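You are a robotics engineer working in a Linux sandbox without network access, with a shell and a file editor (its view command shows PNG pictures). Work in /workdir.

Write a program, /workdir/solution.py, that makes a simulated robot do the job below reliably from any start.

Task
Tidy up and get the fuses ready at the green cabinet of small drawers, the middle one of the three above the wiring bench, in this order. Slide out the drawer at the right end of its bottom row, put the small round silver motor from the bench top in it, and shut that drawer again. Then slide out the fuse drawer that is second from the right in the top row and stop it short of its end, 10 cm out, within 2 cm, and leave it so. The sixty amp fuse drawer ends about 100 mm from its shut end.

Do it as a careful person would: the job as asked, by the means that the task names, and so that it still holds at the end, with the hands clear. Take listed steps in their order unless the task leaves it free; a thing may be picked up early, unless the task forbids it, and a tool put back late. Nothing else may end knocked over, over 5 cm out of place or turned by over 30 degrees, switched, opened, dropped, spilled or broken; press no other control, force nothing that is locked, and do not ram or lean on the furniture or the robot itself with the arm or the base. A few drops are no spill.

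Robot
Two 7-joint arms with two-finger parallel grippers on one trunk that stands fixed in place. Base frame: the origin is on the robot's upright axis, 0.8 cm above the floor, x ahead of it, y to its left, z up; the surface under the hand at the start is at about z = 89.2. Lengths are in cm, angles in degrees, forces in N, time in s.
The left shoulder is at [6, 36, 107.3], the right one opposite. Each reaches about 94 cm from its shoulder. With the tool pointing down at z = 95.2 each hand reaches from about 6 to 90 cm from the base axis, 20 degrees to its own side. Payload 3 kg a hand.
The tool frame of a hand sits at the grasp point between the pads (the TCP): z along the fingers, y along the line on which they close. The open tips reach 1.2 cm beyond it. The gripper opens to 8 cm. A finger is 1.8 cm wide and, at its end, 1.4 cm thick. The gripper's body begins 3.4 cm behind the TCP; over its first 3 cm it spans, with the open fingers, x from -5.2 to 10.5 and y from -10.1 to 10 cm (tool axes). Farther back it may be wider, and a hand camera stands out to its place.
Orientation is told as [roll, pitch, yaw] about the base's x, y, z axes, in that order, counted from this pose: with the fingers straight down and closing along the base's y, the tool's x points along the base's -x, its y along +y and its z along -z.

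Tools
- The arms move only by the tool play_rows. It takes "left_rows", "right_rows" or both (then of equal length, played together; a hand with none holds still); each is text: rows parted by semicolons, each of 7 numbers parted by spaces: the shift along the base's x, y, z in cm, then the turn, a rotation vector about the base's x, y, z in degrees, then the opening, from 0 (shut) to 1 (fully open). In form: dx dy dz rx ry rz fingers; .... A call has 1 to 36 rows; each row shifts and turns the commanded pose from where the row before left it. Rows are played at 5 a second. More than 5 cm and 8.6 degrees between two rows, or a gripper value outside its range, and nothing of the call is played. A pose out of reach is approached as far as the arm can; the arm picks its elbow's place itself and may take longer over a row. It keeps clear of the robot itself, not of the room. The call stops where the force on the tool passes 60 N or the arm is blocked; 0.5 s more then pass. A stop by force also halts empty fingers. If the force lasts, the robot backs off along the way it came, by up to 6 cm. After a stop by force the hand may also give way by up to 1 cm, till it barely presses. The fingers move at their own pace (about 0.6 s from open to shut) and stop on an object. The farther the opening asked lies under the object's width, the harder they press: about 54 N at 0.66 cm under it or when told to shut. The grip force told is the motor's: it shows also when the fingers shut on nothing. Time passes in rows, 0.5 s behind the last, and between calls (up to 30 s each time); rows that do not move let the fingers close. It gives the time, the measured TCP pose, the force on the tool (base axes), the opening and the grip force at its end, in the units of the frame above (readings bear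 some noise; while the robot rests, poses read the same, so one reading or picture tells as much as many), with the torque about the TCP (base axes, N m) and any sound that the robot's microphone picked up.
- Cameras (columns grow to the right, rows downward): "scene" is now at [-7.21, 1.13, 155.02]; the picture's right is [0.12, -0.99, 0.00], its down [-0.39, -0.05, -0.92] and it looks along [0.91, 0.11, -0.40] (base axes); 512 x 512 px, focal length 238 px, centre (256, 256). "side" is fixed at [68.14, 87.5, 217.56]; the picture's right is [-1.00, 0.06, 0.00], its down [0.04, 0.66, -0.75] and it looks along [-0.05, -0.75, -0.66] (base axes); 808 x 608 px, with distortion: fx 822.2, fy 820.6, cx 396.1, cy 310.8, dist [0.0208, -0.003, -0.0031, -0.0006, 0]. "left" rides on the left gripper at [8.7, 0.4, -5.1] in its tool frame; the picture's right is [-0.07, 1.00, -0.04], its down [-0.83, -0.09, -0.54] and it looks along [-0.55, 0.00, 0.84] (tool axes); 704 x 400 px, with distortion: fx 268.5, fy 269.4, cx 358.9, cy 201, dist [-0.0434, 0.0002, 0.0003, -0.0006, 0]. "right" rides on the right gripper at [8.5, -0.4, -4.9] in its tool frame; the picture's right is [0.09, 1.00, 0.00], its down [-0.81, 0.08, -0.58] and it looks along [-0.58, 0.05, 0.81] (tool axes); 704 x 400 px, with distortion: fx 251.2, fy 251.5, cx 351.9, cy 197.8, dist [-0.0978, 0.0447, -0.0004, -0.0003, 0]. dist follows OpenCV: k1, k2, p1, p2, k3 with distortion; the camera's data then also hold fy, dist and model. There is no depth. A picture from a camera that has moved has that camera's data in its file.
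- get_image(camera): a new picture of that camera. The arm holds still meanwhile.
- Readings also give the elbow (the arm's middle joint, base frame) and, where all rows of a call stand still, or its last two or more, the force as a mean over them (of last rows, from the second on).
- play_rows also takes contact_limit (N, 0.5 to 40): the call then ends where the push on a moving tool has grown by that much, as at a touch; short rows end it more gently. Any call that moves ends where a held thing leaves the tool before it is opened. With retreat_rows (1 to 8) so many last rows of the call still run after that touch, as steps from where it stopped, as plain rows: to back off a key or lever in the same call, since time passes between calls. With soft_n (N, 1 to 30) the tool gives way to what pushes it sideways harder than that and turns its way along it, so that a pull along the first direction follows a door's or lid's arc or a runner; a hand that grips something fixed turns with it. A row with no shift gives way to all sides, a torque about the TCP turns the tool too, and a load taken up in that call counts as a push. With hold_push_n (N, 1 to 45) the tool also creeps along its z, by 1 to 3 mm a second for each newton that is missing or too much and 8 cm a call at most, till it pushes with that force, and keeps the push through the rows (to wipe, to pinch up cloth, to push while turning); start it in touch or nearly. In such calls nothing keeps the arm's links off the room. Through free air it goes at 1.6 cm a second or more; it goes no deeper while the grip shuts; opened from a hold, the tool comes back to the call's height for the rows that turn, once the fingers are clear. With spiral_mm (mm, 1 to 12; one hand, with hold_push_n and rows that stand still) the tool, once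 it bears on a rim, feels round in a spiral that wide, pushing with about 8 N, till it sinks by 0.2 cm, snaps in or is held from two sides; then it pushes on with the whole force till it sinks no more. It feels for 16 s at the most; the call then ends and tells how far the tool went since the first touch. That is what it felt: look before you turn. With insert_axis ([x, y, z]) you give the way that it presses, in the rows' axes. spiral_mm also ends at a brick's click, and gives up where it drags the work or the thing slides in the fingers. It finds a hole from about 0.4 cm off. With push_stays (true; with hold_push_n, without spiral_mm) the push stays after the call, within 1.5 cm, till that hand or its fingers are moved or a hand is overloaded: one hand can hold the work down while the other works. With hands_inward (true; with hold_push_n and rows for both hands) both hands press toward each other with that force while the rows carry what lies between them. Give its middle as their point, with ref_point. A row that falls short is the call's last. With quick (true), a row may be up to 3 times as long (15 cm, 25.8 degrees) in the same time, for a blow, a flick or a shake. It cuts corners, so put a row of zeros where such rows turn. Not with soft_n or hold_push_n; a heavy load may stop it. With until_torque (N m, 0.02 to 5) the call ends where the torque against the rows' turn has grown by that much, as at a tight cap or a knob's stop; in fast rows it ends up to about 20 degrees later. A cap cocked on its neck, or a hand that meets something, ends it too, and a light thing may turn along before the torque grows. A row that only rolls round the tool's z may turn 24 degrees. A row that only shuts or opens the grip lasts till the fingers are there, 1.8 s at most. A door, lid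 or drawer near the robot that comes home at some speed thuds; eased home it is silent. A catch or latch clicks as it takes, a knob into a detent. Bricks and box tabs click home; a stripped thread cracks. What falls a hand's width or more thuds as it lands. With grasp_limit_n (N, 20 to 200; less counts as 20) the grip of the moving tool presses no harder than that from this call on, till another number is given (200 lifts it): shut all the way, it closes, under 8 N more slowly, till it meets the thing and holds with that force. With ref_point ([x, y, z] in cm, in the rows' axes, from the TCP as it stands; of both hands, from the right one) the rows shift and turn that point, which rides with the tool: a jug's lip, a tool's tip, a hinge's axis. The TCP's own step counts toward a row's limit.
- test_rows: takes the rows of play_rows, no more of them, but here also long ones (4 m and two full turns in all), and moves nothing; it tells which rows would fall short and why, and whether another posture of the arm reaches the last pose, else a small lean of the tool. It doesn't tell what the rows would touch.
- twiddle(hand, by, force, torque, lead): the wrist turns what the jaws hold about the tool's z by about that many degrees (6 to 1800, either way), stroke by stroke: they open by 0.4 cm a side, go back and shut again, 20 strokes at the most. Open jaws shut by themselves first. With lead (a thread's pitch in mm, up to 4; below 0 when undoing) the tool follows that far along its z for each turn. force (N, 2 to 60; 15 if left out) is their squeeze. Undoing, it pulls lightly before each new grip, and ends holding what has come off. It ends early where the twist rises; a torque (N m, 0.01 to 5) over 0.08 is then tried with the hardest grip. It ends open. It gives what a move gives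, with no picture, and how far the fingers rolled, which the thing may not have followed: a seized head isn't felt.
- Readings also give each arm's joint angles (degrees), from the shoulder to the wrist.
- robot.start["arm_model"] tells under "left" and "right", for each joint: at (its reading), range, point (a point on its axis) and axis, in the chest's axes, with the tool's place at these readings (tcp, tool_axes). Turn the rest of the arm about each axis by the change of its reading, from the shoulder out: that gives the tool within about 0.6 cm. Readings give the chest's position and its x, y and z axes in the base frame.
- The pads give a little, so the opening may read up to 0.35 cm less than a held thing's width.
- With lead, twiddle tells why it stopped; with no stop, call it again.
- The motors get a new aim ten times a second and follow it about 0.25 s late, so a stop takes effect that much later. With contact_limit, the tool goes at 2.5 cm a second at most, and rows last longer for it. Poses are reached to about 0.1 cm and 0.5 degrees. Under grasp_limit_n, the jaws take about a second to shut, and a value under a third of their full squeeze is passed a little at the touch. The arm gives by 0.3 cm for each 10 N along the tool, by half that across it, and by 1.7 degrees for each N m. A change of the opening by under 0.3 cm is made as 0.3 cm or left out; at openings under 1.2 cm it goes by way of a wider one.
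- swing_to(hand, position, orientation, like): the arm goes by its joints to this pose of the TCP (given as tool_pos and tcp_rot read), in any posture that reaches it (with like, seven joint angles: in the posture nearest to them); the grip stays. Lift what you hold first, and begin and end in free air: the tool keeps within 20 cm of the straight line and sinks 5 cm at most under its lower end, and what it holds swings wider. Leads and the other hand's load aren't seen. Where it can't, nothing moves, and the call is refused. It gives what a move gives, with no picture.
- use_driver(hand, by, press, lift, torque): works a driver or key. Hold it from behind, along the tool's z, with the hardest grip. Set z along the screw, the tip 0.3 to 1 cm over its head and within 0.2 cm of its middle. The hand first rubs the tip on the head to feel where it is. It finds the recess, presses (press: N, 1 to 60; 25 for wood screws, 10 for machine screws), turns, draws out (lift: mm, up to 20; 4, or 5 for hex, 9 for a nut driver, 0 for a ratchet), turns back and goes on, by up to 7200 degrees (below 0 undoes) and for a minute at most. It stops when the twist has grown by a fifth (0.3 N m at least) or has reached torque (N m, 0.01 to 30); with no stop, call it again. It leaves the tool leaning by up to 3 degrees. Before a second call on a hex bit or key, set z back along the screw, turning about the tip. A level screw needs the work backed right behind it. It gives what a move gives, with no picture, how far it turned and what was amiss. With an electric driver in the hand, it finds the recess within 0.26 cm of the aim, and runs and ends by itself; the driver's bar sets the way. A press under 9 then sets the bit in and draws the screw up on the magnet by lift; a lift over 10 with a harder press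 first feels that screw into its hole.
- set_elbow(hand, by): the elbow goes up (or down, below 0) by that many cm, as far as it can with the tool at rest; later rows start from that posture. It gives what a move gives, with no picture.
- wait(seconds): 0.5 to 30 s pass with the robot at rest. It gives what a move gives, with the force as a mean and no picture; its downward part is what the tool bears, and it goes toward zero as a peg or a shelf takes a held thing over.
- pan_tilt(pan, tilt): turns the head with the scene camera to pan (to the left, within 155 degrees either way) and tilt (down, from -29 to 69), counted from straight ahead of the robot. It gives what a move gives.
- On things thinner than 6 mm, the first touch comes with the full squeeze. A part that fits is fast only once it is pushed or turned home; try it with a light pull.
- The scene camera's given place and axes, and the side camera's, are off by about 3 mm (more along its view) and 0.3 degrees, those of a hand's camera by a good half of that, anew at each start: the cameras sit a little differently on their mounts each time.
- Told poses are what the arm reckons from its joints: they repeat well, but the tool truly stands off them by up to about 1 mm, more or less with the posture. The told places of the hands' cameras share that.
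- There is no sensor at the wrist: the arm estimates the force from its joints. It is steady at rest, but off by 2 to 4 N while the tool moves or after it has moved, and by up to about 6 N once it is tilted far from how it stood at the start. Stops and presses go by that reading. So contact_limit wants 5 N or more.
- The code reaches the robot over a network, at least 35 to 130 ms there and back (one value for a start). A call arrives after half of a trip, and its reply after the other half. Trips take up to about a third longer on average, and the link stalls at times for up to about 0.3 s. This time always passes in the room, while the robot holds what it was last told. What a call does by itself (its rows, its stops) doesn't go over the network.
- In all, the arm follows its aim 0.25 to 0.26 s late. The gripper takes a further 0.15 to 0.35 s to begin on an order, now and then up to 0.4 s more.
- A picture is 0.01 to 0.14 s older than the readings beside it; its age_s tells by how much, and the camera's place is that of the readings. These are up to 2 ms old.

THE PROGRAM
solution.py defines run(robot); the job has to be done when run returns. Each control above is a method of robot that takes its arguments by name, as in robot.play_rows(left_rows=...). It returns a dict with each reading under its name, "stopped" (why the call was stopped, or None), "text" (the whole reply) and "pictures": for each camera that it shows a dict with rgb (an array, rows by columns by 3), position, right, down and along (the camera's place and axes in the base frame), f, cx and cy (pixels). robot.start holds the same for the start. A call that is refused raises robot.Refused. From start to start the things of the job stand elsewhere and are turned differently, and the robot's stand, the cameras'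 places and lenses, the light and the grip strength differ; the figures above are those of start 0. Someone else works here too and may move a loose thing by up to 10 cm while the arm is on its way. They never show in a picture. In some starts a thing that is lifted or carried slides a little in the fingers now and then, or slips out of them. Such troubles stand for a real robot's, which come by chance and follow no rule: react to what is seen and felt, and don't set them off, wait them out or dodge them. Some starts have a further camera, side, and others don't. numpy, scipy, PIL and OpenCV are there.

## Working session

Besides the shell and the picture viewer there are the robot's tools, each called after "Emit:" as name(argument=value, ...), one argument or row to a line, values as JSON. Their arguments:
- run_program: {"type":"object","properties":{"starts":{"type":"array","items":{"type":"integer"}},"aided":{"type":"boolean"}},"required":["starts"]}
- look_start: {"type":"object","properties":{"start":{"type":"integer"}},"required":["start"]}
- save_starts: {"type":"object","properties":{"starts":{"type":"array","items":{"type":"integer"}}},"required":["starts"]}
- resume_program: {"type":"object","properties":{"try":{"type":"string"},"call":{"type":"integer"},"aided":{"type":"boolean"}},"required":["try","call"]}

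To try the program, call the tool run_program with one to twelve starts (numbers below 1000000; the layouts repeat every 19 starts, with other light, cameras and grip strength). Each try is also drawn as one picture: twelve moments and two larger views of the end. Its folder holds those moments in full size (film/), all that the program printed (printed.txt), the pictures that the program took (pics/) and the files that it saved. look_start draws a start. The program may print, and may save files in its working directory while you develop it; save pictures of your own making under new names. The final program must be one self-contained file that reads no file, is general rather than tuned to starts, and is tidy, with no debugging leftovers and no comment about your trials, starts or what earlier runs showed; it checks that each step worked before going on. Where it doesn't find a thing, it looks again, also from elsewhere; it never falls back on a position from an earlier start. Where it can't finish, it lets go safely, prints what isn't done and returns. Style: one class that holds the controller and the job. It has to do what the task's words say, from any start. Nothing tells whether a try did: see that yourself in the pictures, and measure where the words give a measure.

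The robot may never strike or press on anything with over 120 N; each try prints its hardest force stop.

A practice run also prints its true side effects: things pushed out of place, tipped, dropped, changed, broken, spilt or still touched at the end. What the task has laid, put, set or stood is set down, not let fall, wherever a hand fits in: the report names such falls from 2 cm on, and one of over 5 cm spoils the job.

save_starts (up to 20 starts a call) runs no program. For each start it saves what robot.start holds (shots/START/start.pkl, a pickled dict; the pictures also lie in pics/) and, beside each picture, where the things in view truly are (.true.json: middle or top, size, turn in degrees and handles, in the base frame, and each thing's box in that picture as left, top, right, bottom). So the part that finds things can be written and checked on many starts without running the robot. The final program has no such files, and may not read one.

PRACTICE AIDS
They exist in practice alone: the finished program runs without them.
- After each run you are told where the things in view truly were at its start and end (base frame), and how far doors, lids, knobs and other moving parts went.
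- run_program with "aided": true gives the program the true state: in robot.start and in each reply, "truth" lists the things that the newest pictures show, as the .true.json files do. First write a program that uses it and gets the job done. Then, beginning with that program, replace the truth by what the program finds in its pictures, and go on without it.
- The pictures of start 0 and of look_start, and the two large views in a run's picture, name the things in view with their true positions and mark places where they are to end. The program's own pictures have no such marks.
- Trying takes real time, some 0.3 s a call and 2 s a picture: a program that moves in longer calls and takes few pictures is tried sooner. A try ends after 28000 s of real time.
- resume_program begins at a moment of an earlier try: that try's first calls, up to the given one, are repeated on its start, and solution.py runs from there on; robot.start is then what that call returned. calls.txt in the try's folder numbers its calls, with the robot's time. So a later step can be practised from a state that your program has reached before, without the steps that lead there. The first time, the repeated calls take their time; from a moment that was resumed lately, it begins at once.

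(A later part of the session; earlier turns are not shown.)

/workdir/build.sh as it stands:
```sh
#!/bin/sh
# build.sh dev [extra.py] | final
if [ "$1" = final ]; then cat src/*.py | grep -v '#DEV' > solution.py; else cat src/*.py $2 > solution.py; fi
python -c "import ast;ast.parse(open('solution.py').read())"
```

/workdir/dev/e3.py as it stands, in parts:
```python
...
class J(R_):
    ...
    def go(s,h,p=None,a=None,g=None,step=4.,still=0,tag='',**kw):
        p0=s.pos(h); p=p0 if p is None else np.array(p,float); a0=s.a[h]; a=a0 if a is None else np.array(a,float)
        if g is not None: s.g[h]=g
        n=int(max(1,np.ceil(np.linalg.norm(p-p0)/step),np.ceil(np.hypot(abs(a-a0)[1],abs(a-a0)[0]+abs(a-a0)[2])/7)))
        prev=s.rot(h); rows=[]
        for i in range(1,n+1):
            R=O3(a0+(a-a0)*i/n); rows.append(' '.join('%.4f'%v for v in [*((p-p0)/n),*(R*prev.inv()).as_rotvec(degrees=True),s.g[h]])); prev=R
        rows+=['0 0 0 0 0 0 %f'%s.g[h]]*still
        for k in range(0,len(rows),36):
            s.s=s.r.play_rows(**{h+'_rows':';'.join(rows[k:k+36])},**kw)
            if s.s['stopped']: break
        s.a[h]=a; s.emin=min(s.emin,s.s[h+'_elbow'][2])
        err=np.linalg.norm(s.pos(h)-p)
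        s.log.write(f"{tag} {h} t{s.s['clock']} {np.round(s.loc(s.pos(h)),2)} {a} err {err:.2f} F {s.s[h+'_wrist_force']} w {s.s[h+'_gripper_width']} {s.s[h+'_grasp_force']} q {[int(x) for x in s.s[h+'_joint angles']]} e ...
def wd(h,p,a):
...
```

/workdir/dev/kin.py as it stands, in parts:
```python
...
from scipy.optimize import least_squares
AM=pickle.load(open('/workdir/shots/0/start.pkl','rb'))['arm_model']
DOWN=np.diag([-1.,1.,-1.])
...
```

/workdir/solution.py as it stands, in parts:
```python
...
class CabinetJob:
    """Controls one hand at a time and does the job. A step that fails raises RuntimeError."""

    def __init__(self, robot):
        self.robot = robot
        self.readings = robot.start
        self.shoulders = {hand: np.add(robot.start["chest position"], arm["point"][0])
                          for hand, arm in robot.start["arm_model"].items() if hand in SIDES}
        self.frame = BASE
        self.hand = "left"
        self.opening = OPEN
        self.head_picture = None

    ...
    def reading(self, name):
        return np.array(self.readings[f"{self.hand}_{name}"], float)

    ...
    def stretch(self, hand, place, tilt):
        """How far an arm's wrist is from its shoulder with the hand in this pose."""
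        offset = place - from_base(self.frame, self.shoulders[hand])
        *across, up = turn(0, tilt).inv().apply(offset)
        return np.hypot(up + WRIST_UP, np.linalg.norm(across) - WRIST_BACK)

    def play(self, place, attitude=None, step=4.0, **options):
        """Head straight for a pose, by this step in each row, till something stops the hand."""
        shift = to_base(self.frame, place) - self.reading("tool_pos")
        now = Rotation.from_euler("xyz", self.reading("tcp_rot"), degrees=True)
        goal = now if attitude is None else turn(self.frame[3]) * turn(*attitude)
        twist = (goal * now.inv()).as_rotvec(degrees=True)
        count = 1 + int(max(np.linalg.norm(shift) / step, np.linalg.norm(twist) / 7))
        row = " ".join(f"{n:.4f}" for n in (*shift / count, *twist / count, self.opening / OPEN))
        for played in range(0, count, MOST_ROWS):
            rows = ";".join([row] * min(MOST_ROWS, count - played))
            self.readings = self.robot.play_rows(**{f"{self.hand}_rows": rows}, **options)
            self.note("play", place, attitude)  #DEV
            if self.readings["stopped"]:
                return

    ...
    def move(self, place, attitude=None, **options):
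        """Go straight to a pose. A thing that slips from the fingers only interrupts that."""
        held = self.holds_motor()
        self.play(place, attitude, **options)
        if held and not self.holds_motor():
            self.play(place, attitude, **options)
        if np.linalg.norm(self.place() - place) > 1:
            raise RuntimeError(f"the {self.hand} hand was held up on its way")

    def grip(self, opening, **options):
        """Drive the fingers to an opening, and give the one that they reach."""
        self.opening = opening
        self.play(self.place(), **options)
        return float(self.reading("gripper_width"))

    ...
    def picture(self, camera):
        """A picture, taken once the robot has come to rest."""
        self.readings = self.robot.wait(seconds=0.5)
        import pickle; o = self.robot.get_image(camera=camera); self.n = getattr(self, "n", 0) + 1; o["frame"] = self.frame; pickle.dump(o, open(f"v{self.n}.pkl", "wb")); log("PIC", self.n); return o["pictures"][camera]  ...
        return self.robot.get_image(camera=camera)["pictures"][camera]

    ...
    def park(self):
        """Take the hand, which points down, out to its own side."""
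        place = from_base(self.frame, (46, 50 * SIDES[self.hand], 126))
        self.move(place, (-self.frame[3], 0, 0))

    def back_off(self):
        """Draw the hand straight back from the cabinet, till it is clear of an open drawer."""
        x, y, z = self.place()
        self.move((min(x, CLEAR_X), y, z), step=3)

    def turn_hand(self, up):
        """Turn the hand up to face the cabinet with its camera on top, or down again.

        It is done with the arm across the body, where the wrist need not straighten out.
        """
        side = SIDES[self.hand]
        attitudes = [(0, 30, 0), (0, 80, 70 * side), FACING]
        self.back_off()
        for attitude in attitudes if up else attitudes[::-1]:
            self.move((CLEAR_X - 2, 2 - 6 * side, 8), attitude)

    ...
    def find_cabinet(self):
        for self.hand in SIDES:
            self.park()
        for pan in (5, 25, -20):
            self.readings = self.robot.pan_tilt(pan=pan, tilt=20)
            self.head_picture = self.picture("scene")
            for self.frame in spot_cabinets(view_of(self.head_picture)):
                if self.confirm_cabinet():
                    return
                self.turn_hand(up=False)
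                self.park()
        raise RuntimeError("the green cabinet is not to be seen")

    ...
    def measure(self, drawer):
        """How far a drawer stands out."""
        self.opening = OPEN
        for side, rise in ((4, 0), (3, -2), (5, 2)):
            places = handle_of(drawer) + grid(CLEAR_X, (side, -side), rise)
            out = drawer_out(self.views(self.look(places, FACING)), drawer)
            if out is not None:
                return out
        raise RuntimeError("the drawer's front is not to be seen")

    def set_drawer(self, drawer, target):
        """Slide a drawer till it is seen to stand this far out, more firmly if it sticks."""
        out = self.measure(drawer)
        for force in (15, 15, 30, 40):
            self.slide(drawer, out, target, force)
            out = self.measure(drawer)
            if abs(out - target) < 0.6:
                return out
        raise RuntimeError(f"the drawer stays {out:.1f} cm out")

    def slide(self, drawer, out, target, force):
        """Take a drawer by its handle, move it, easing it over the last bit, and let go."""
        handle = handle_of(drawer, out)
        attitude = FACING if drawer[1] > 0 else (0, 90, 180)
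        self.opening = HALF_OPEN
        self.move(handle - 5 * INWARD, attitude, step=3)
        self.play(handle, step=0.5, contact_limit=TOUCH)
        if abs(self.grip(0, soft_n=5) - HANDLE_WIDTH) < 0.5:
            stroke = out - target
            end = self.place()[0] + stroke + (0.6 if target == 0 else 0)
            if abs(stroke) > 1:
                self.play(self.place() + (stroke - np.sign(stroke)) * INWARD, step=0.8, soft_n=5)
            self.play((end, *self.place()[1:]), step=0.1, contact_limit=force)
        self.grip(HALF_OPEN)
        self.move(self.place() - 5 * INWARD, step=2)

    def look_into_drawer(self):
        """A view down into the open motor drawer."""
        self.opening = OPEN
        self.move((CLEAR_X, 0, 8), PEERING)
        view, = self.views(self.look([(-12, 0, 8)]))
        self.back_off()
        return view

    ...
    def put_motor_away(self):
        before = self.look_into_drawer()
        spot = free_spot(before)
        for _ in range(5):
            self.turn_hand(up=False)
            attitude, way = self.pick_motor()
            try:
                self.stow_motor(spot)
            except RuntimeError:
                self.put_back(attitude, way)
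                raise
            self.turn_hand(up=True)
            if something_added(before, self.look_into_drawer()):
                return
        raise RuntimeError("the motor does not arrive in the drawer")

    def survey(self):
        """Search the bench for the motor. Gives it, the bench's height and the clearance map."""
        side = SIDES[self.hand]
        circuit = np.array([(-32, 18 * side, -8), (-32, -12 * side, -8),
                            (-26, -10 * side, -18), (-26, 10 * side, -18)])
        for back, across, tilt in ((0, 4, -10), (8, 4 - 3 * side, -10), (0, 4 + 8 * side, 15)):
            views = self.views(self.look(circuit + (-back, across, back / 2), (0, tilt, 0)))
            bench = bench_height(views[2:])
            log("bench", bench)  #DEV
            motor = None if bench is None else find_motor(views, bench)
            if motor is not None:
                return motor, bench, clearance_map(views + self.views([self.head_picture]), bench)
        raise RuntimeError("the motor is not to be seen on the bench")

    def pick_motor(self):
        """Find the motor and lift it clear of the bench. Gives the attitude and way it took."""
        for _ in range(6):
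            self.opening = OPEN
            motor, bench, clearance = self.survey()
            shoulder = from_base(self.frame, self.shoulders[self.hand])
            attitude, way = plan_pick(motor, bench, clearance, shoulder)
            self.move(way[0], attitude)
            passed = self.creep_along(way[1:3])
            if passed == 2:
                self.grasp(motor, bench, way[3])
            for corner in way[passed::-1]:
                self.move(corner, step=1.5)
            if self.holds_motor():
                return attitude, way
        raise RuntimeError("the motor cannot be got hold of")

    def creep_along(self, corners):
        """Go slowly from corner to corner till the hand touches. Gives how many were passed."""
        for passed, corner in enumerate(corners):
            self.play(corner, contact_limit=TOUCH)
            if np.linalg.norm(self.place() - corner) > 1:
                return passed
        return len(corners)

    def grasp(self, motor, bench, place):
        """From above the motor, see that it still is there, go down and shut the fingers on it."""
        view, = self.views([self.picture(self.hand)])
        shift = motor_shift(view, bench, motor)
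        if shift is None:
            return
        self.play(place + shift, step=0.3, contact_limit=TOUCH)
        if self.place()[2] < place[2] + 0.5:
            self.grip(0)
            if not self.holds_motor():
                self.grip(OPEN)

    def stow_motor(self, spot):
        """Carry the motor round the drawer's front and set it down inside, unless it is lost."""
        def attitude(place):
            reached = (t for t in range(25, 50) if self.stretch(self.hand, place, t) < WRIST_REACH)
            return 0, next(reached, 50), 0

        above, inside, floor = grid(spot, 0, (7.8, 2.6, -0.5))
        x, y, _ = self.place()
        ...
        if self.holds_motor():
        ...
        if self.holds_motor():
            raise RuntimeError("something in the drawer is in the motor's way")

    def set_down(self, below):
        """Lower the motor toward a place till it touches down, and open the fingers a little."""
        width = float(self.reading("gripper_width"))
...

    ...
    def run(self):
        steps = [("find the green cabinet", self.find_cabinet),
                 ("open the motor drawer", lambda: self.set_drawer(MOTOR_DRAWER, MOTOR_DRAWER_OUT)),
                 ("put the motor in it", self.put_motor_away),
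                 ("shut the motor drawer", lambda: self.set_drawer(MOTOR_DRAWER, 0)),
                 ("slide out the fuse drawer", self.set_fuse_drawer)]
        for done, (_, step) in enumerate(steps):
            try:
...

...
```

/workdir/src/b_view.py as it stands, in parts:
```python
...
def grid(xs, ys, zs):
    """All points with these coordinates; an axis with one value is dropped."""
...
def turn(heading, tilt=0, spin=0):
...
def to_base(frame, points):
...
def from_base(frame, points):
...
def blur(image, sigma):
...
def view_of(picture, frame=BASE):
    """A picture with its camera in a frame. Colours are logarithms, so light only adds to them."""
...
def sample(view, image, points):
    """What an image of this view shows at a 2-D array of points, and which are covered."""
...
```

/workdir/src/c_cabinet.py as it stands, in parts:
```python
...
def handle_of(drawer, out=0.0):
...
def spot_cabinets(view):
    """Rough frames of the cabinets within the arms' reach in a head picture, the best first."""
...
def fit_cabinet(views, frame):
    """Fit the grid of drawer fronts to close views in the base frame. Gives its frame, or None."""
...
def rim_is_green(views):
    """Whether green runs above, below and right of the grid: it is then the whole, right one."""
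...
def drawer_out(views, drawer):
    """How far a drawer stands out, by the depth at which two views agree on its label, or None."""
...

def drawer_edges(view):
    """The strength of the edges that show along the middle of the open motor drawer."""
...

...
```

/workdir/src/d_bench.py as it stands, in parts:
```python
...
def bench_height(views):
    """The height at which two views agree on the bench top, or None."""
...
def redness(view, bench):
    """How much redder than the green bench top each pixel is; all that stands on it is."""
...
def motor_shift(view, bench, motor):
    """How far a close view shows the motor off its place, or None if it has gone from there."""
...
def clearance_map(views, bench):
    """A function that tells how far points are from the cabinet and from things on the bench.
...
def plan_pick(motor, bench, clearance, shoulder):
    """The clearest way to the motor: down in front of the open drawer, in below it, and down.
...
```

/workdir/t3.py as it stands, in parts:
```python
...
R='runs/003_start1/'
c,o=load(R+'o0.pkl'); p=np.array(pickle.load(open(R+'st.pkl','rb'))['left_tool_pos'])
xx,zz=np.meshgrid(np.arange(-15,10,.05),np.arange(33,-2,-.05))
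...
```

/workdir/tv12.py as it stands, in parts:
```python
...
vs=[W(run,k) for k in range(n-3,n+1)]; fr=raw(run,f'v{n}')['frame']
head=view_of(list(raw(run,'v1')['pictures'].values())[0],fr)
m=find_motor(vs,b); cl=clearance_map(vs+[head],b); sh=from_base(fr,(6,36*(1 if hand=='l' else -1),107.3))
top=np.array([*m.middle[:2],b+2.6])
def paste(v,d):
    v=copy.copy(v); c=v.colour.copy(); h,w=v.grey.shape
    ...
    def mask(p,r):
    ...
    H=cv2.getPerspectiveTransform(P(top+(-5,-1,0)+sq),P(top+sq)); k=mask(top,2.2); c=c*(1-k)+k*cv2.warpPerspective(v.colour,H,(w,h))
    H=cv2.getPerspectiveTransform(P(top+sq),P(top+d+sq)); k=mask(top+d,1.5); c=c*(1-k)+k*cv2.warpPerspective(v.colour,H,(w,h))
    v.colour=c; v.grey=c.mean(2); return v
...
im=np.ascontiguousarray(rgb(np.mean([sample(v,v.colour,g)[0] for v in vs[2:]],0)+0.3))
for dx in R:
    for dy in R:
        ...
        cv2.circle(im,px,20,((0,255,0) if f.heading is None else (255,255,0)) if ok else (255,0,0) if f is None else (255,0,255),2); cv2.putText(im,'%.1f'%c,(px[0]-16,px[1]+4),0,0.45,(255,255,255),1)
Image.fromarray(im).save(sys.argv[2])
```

View /workdir/pics/a.png

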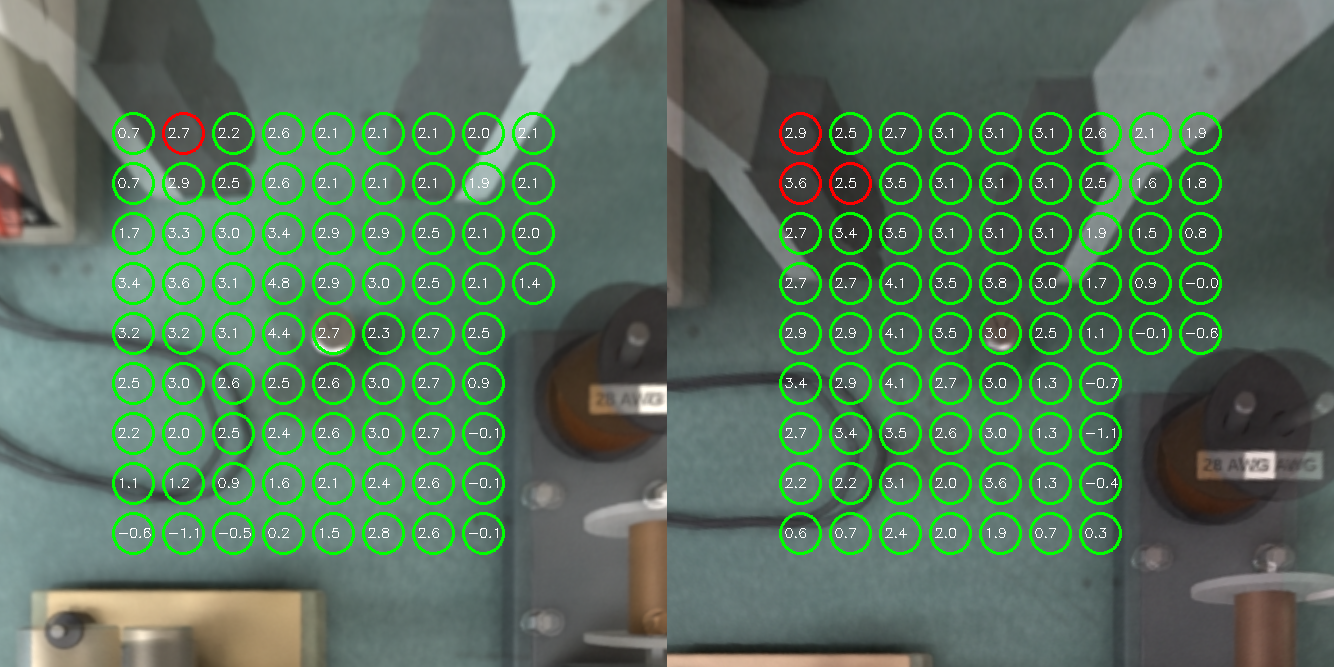

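```bash
cd /workdir && python - <<'E'
s=open('tv12.py').read()
s=s.replace("def paste(v,d):","""FM=np.all([redness(v,b)>0.06 for v in vs],0); FM[:200]=0; FM=blur(ndimage.binary_opening(FM,iterations=2),0.8)[...,None]
def paste(v,d):""").replace("k=mask(top+d,1.5);","k=mask(top+d,1.5)*(1-FM);").replace("for dx in R:","for dx in (3,6,9,12,15):")
s=s.replace("Image.fromarray(im).save","Image.fromarray(im[:360]).save")
open('tv12.py','w').write(s)
E
(python tv12.py runs/010_start39 /tmp/m0.png & python tv12.py runs/010_start40 /tmp/m1.png; wait); python -c "
from PIL import Image; import numpy as np
Image.fromarray(np.hstack([np.array(Image.open(f'/tmp/m{i}.png')) for i in (0,1)])).save('pics/a.png')"
```

```text
(no output)
```

View /workdir/pics/a.png

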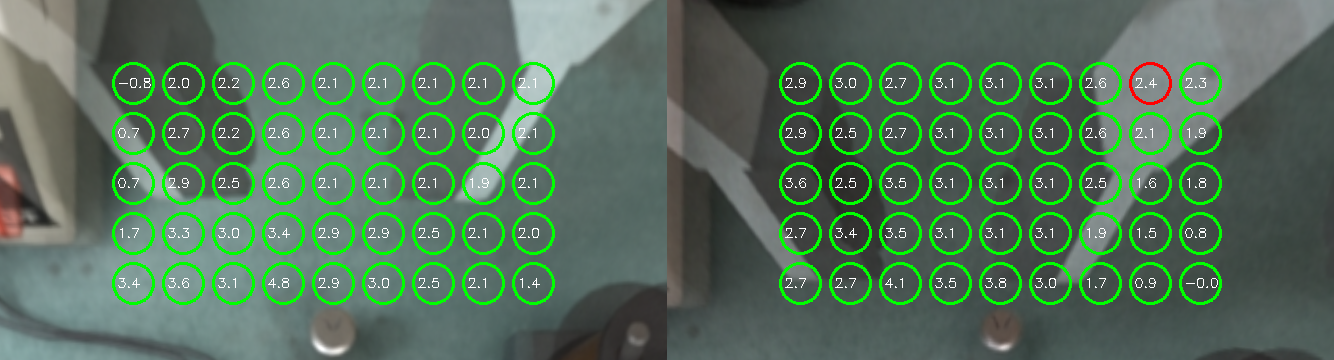

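```bash
cd /workdir && mkdir -p bak && cp -r src bak/src_010 && cat > src/g_job.py <<'E'


class CabinetJob:
    """Controls one hand at a time and does the job. A step that fails raises RuntimeError."""

    def __init__(self, robot):
        self.robot = robot
        self.readings = robot.start
        self.shoulders = {hand: np.add(robot.start["chest position"], arm["point"][0])
                          for hand, arm in robot.start["arm_model"].items() if hand in SIDES}
        self.frame = BASE
        self.hand = "left"
        self.opening = OPEN
        self.head_picture = None
        self.pick_plan = None

    # The controller.

    def reading(self, name):
        return np.array(self.readings[f"{self.hand}_{name}"], float)

    def place(self):
        return from_base(self.frame, self.reading("tool_pos"))

    def stretch(self, hand, place, tilt):
        """How far an arm's wrist is from its shoulder with the hand in this pose."""
        offset = place - from_base(self.frame, self.shoulders[hand])
        *across, up = turn(0, tilt).inv().apply(offset)
        return np.hypot(up + WRIST_UP, np.linalg.norm(across) - WRIST_BACK)

    def nearest_hand(self, drawer):
        return min(SIDES, key=lambda hand: self.stretch(hand, handle_of(drawer), FACING[1]))

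    def play(self, place, attitude=None, step=4.0, **options):
        """Head straight for a pose, by this step in each row, till something stops the hand."""
        shift = to_base(self.frame, place) - self.reading("tool_pos")
        now = Rotation.from_euler("xyz", self.reading("tcp_rot"), degrees=True)
        goal = now if attitude is None else turn(self.frame[3]) * turn(*attitude)
        twist = (goal * now.inv()).as_rotvec(degrees=True)
        count = 1 + int(max(np.linalg.norm(shift) / step, np.linalg.norm(twist) / TURN_STEP))
        row = " ".join(f"{n:.4f}" for n in (*shift / count, *twist / count, self.opening / OPEN))
        for played in range(0, count, MOST_ROWS):
            rows = ";".join([row] * min(MOST_ROWS, count - played))
            self.readings = self.robot.play_rows(**{f"{self.hand}_rows": rows}, **options)
            self.note("play", place, attitude)  #DEV
            if self.readings["stopped"]:
                return

    def note(self, tag, place, attitude): log(tag, self.hand[0], self.readings["clock"], self.place(), attitude or "", "err", np.linalg.norm(self.place() - place), "F", self.reading("wrist_force"), "w", self.reading("gripper_width"), "q", self.reading("joint angles").astype(int), "e", self.reading("elbow").astype(int), (self.readings["stopped"] or "")[:100])  #DEV
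    def move(self, place, attitude=None, step=4.0, slack=1.0):
        """Go straight to a pose. A motor that slips from the fingers only interrupts that."""
        held = self.holds_motor()
        self.play(place, attitude, step)
        if held and not self.holds_motor():
            self.play(place, attitude, step)
        if np.linalg.norm(self.place() - place) > slack:
            raise RuntimeError(f"the {self.hand} hand was held up on its way")

    def creep_along(self, corners):
        """Go slowly from corner to corner till the hand touches. Gives how many were passed."""
        for passed, corner in enumerate(corners):
            self.play(corner, contact_limit=TOUCH)
            if np.linalg.norm(self.place() - corner) > 1:
                return passed
        return len(corners)

    def grip(self, opening, **options):
        """Drive the fingers to an opening, and give the one that they reach."""
        self.opening = opening
        self.play(self.place(), **options)
        return float(self.reading("gripper_width"))

    def holds_motor(self):
        return self.opening == 0 and abs(self.reading("gripper_width") - 2 * MOTOR_RADIUS) < 0.8

    def picture(self, camera):
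        """A picture, taken once the robot has come to rest."""
        self.readings = self.robot.wait(seconds=0.5)
        import pickle; o = self.robot.get_image(camera=camera); self.n = getattr(self, "n", 0) + 1; o["frame"] = self.frame; pickle.dump(o, open(f"v{self.n}.pkl", "wb")); log("PIC", self.n); return o["pictures"][camera]  #DEV
        return self.robot.get_image(camera=camera)["pictures"][camera]

    def look(self, places, attitude=None):
        """Take a picture with the hand's camera from about each of these places."""
        pictures = []
        for place in places:
            self.move(place, attitude, slack=5)
            pictures.append(self.picture(self.hand))
        return pictures

    def views(self, pictures):
        return [view_of(picture, self.frame) for picture in pictures]

    def park(self):
        """Take the hand, which points down, out to its own side."""
        place = from_base(self.frame, (46, 50 * SIDES[self.hand], 126))
        self.move(place, (-self.frame[3], 0, 0))

    def back_off(self):
        """Draw the hand straight back from the cabinet, till it is clear of an open drawer."""
        x, y, z = self.place()
        self.move((min(x, CLEAR_X), y, z), step=3)

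    def turn_hand(self, up):
        """Turn the hand up to face the cabinet with its camera on top, or down again.

        It is done with the arm across the body, where the wrist need not straighten out.
        """
        side = SIDES[self.hand]
        attitudes = [(0, 30, 0), (0, 80, 70 * side), FACING]
        self.back_off()
        for attitude in attitudes if up else attitudes[::-1]:
            self.move((CLEAR_X - 2, 2 - 6 * side, 8), attitude, slack=3)

    # The cabinet and its drawers.

    def find_cabinet(self):
        """Clear the head's view, spot the cabinets, and check them till one is the green one."""
        for hand in SIDES:
            self.hand = hand
            self.park()
        for pan in (5, 25, -20):
            self.readings = self.robot.pan_tilt(pan=pan, tilt=20)
            self.head_picture = self.picture("scene")
            for frame in spot_cabinets(view_of(self.head_picture)):
                if self.confirm_cabinet(frame):
                    return
                self.turn_hand(up=False)
                self.park()
        raise RuntimeError("the green cabinet is not to be seen")

    def confirm_cabinet(self, rough_frame):
        """Look at a cabinet from near by; if it is the green one, keep its exact frame."""
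        self.frame = rough_frame
        self.hand = self.nearest_hand(MOTOR_DRAWER)
        self.turn_hand(up=True)
        for x, z in ((CLEAR_X, 12), (CLEAR_X - 4, 9)):
            pictures = self.look([(x, 2, z), (x, 18, z)], (0, 105, 180))
            frame = fit_cabinet([view_of(picture) for picture in pictures], rough_frame)
            if frame is not None and rim_is_green([view_of(shot, frame) for shot in pictures]):
                self.frame = frame
                return True
        return False

    def measure(self, drawer):
        """How far a drawer stands out."""
        self.opening = OPEN
        for side, rise in ((4, 0), (3, -2), (5, 2)):
            places = handle_of(drawer) + grid(CLEAR_X, (side, -side), rise)
            out = drawer_out(self.views(self.look(places, FACING)), drawer)
            if out is not None:
                return out
        raise RuntimeError("the drawer's front is not to be seen")

    def set_drawer(self, drawer, target):
        """Slide a drawer till it is seen to stand this far out, more firmly if it sticks."""
        out = self.measure(drawer)
        for force in (15, 15, 30, 40):
            self.slide(drawer, out, target, force)
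            out = self.measure(drawer)
            if abs(out - target) < 0.6:
                return out
        raise RuntimeError(f"the drawer stays {out:.1f} cm out")

    def slide(self, drawer, out, target, force):
        """Take a drawer by its handle, move it, easing it over the last bit, and let go."""
        handle = handle_of(drawer, out)
        self.opening = HALF_OPEN
        self.move(handle - 5 * INWARD, FACING if drawer[1] > 0 else LEVEL, step=3)
        self.play(handle, step=0.5, contact_limit=TOUCH)
        if abs(self.grip(0, soft_n=5) - HANDLE_WIDTH) < 0.5:
            stroke = out - target
            end = self.place()[0] + stroke + (PUSH_HOME if target == 0 else 0)
            if abs(stroke) > 1:
                self.play(self.place() + (stroke - np.sign(stroke)) * INWARD, step=0.8, soft_n=5)
            self.play((end, *self.place()[1:]), step=0.1, contact_limit=force)
        self.grip(HALF_OPEN)
        self.move(self.place() - 5 * INWARD, step=2)

    def look_into_drawer(self):
        """A view down into the open motor drawer."""
        self.opening = OPEN
        self.move((CLEAR_X, 0, 8), PEERING)
        view, = self.views(self.look([(-12, 0, 8)]))
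        self.back_off()
        return view

    # The motor.

    def survey(self):
        """Search the bench for the motor. Gives it, the bench's height and the clearance map."""
        side = SIDES[self.hand]
        circuit = np.array([(-32, 18 * side, -8), (-32, -12 * side, -8),
                            (-26, -10 * side, -18), (-26, 10 * side, -18)])
        for back, across, tilt in ((0, 4, -10), (8, 4 - 3 * side, -10), (0, 4 + 8 * side, 15)):
            views = self.views(self.look(circuit + (-back, across, back / 2), (0, tilt, 0)))
            bench = bench_height(views[2:])
            log("bench", bench)  #DEV
            motor = None if bench is None else find_motor(views, bench)
            if motor is not None:
                return motor, bench, clearance_map(views + self.views([self.head_picture]), bench)
        raise RuntimeError("the motor is not to be seen on the bench")

    def pick_motor(self):
        """Find the motor and lift it clear of the bench; if it moves or slips, look anew."""
        shoulder = from_base(self.frame, self.shoulders[self.hand])
        for _ in range(6):
            self.opening = OPEN
            motor, bench, clearance = self.survey()
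            attitude, way = self.pick_plan = plan_pick(motor, bench, clearance, shoulder)
            self.move(way[0], attitude)
            passed = self.creep_along(way[1:3])
            if passed == 2:
                self.grasp(motor, bench, way[3])
            for corner in way[passed::-1]:
                self.move(corner, step=1.5)
            if self.holds_motor():
                return
        raise RuntimeError("the motor cannot be got hold of")

    def grasp(self, motor, bench, place):
        """From above the motor, see that it still is there, go down and shut the fingers on it."""
        view, = self.views([self.picture(self.hand)])
        shift = motor_shift(view, bench, motor)
        if shift is None:
            return
        self.play(place + shift, step=0.3, contact_limit=TOUCH)
        if self.place()[2] < place[2] + 0.5:
            self.grip(0)
            if not self.holds_motor():
                self.grip(OPEN)

    def stow_motor(self, spot):
        """Carry the motor round the drawer's front and set it down inside, unless it is lost."""
        def attitude(place):
            reached = (t for t in range(25, 50) if self.stretch(self.hand, place, t) < WRIST_REACH)
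            return 0, next(reached, 50), 0

        above, inside, floor = grid(spot, 0, (7.8, 2.6, -0.5))
        x, y, _ = self.place()
        self.move((min(x, CLEAR_X), y, above[2]), (0, 25, 0), step=3)
        if self.holds_motor():
            self.move(above, attitude(above), step=2)
        if self.holds_motor():
            self.play(inside, attitude(inside), step=0.4, contact_limit=TOUCH)
            if not self.readings["stopped"]:
                self.set_down(floor)
            self.move(above, attitude(above), step=1)
        self.back_off()
        if self.holds_motor():
            raise RuntimeError("something in the drawer is in the motor's way")

    def set_down(self, below):
        """Lower the motor toward a place till it touches down, and open the fingers a little."""
        width = float(self.reading("gripper_width"))
        self.play(below, step=0.15, contact_limit=LIGHT_TOUCH)
        self.grip(width + 0.7)

    # The job.

    def put_motor_away(self):
        """Fetch the motor and stow it, till it is seen in the drawer."""
        before = self.look_into_drawer()
        for _ in range(5):
            self.turn_hand(up=False)
            self.pick_motor()
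            self.stow_motor(free_spot(before))
            self.turn_hand(up=True)
            if something_added(before, self.look_into_drawer()):
                return
        raise RuntimeError("the motor does not arrive in the drawer")

    def set_fuse_drawer(self):
        """Slide the fuse drawer out, with the other hand if that reaches it better."""
        hand = self.nearest_hand(FUSE_DRAWER)
        if hand != self.hand:
            self.turn_hand(up=False)
            self.park()
            self.hand = hand
            self.turn_hand(up=True)
        out = self.set_drawer(FUSE_DRAWER, FUSE_DRAWER_OUT)
        print(f"The motor is put away, and the fuse drawer stands {out:.1f} cm out.")

    def let_go(self):
        """Free the hand: a held motor goes back onto the bench along the way that it came."""
        if self.pick_plan and self.holds_motor():
            attitude, way = self.pick_plan
            x, y, z = self.place()
            if z > way[0][2] - 1:
                self.play((min(x, CLEAR_X), y, z), contact_limit=TOUCH)
                self.play(way[0], attitude, contact_limit=TOUCH)
            self.creep_along(way[1:3])
            self.set_down((*self.place()[:2], way[3][2] - 1))
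            self.creep_along([self.place() + (0, 0, 5), way[1], way[0]])
        else:
            self.grip(max(self.opening, HALF_OPEN))
            self.creep_along([self.place() - 5 * INWARD])

    def run(self):
        steps = {"find the green cabinet": self.find_cabinet,
                 "open the motor drawer": lambda: self.set_drawer(MOTOR_DRAWER, MOTOR_DRAWER_OUT),
                 "put the motor in it": self.put_motor_away,
                 "shut the motor drawer": lambda: self.set_drawer(MOTOR_DRAWER, 0),
                 "slide out the fuse drawer": self.set_fuse_drawer}
        for done, step in enumerate(steps.values()):
            try:
                step()
            except (RuntimeError, self.robot.Refused) as trouble:
                print(f"Stopped: {trouble}. Not done: {', '.join(list(steps)[done:])}.")
                with contextlib.suppress(self.robot.Refused):
                    self.let_go()
                return


def run(robot):
    CabinetJob(robot).run()
E
cat > src/a_head.py <<'E'
"""Put the small motor away in its drawer, then set the sixty amp fuse drawer 10 cm out.

Lengths are in cm, angles in degrees, forces in N. Most places are given in the cabinet's frame:
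its origin is the handle of the shut bottom right drawer, x runs into the cabinet, y to the left
and z up. The attitude of a hand is (heading, tilt, spin): it leans by tilt from straight down
toward the heading, and is spun about its fingers; at a spin of 180 its camera is on top.
"""
import contextlib
import itertools
from types import SimpleNamespace

import cv2
import numpy as np
from scipy import ndimage
from scipy.optimize import least_squares, minimize
from scipy.spatial.transform import Rotation

# The build of the cabinet; the parts of a drawer are counted from its handle.
COLUMNS, ROWS = 5, 4
PITCH_Y, PITCH_Z = 9.52, 6.2
FRONT_X, FRONT_HALF_WIDTH, FRONT_BOTTOM, FRONT_TOP = 1.8, 4.43, -1.6, 3.85
HANDLE_WIDTH, INSIDE_X, FLOOR_Z, TRAVEL = 2.2, 2.6, -1.4, 13.3
INWARD = np.array([1.0, 0, 0])

# The job; a drawer is (column from the right, row from the bottom).
MOTOR_DRAWER, FUSE_DRAWER = (0, 0), (1, ROWS - 1)
MOTOR_DRAWER_OUT, FUSE_DRAWER_OUT = TRAVEL - 0.3, 10.0
MOTOR_RADIUS, MOTOR_LENGTH = 1.3, 3.0
PUSH_HOME = 0.6  # how far past its shut end a drawer is aimed
CLEAR_X = -22.0  # here a hand is clear of an open drawer

# The robot.
BASE = (0, 0, 0, 0)
SIDES = {"left": 1, "right": -1}
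WRIST_UP, WRIST_BACK = 20.7, 8.8  # the wrist, from the TCP
WRIST_REACH = 70.8  # the wrist, from the shoulder
OPEN, HALF_OPEN = 8.0, 4.8
PEERING, LEVEL, FACING = (0, 65, 180), (0, 90, 180), (0, 100, 180)
MOST_ROWS, TURN_STEP = 36, 7
TOUCH, LIGHT_TOUCH = 10, 7
def log(*a):  #DEV
    with open("log.txt", "a") as f: f.write(" ".join(str(np.round(x, 2).tolist()) if isinstance(x, (float, np.ndarray, np.floating)) and not isinstance(x, np.float32) else "%.3f" % x if isinstance(x, np.float32) else str(x) for x in a) + "\n")  #DEV
E
python - <<'E'
p='/workdir/src/c_cabinet.py'; s=open(p).read()
a=s.index('def drawer_edges')
s=s[:a]+'''def drawer_edges(view, half_width):
    """The strength of the edges in a band along the open motor drawer, with the x of its rows."""
    xs = INSIDE_X - MOTOR_DRAWER_OUT + np.arange(0.8, 10, 0.06)
    ys = np.arange(-half_width, half_width, 0.06)
    patch, _ = sample(view, view.grey, grid(xs, ys, FLOOR_Z + 1.5))
    return xs, ndimage.gaussian_gradient_magnitude(patch, 2)


def free_spot(view):
    """The x of the barest place for the motor in the open drawer, the front being preferred."""
    def clutter(depth):
        return np.percentile(edges[abs(xs - front - depth) < 1.8], 97) * depth

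    xs, edges = drawer_edges(view, 2.2)
    front = INSIDE_X - MOTOR_DRAWER_OUT
    log("clutter", np.array([clutter(d) for d in np.arange(2.8, 8, 0.5)]) * 100)  #DEV
    return front + min(np.arange(2.8, 8, 0.5), key=clutter)


def something_added(before, after):
    """Whether outlines show in the drawer where it was bare before."""
    (_, old), (_, new) = drawer_edges(before, 3.2), drawer_edges(after, 3.2)
    share = np.mean(new > 1.5 * ndimage.maximum_filter(old, 15) + 0.004)
    log("added", share * 100)  #DEV
    return share > 0.025
'''
open(p,'w').write(s)
E
cat > dev/hook_slip.py <<'E'

_find=find_motor; CNT={'find':0,'pick':0}
def find_motor(views,bench):
    m=_find(views,bench); CNT['find']+=1; log('FOUND',m and m.middle,m and m.heading)
    return None if CNT['find']<=2 else m
class Sab(CabinetJob):
    def drop(self):
        self.grip(OPEN); self.grip(0); log('DROP')
    def stow_motor(self,spot):
        CNT['pick']+=1; att,way=self.pick_plan; bench=way[0][2]-22
        if CNT['pick']==1:
            self.move((-22,way[0][1],-2),(0,25,0)); self.drop()
        elif CNT['pick']==2 and way[3][2]-bench>2.2:
            self.move((-20,5,bench+12),(0,40,0),step=2); self.move((-14,5,bench+12),(0,70,0),step=2); self.drop(); self.robot.wait(seconds=2)
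            self.move((-20,5,bench+14),(0,30,0),step=2); self.move(way[0],att)
        super().stow_motor(spot)
def run(robot): Sab(robot).run()
E
./build.sh dev dev/hook_slip.py
```

```text
(no output)
```

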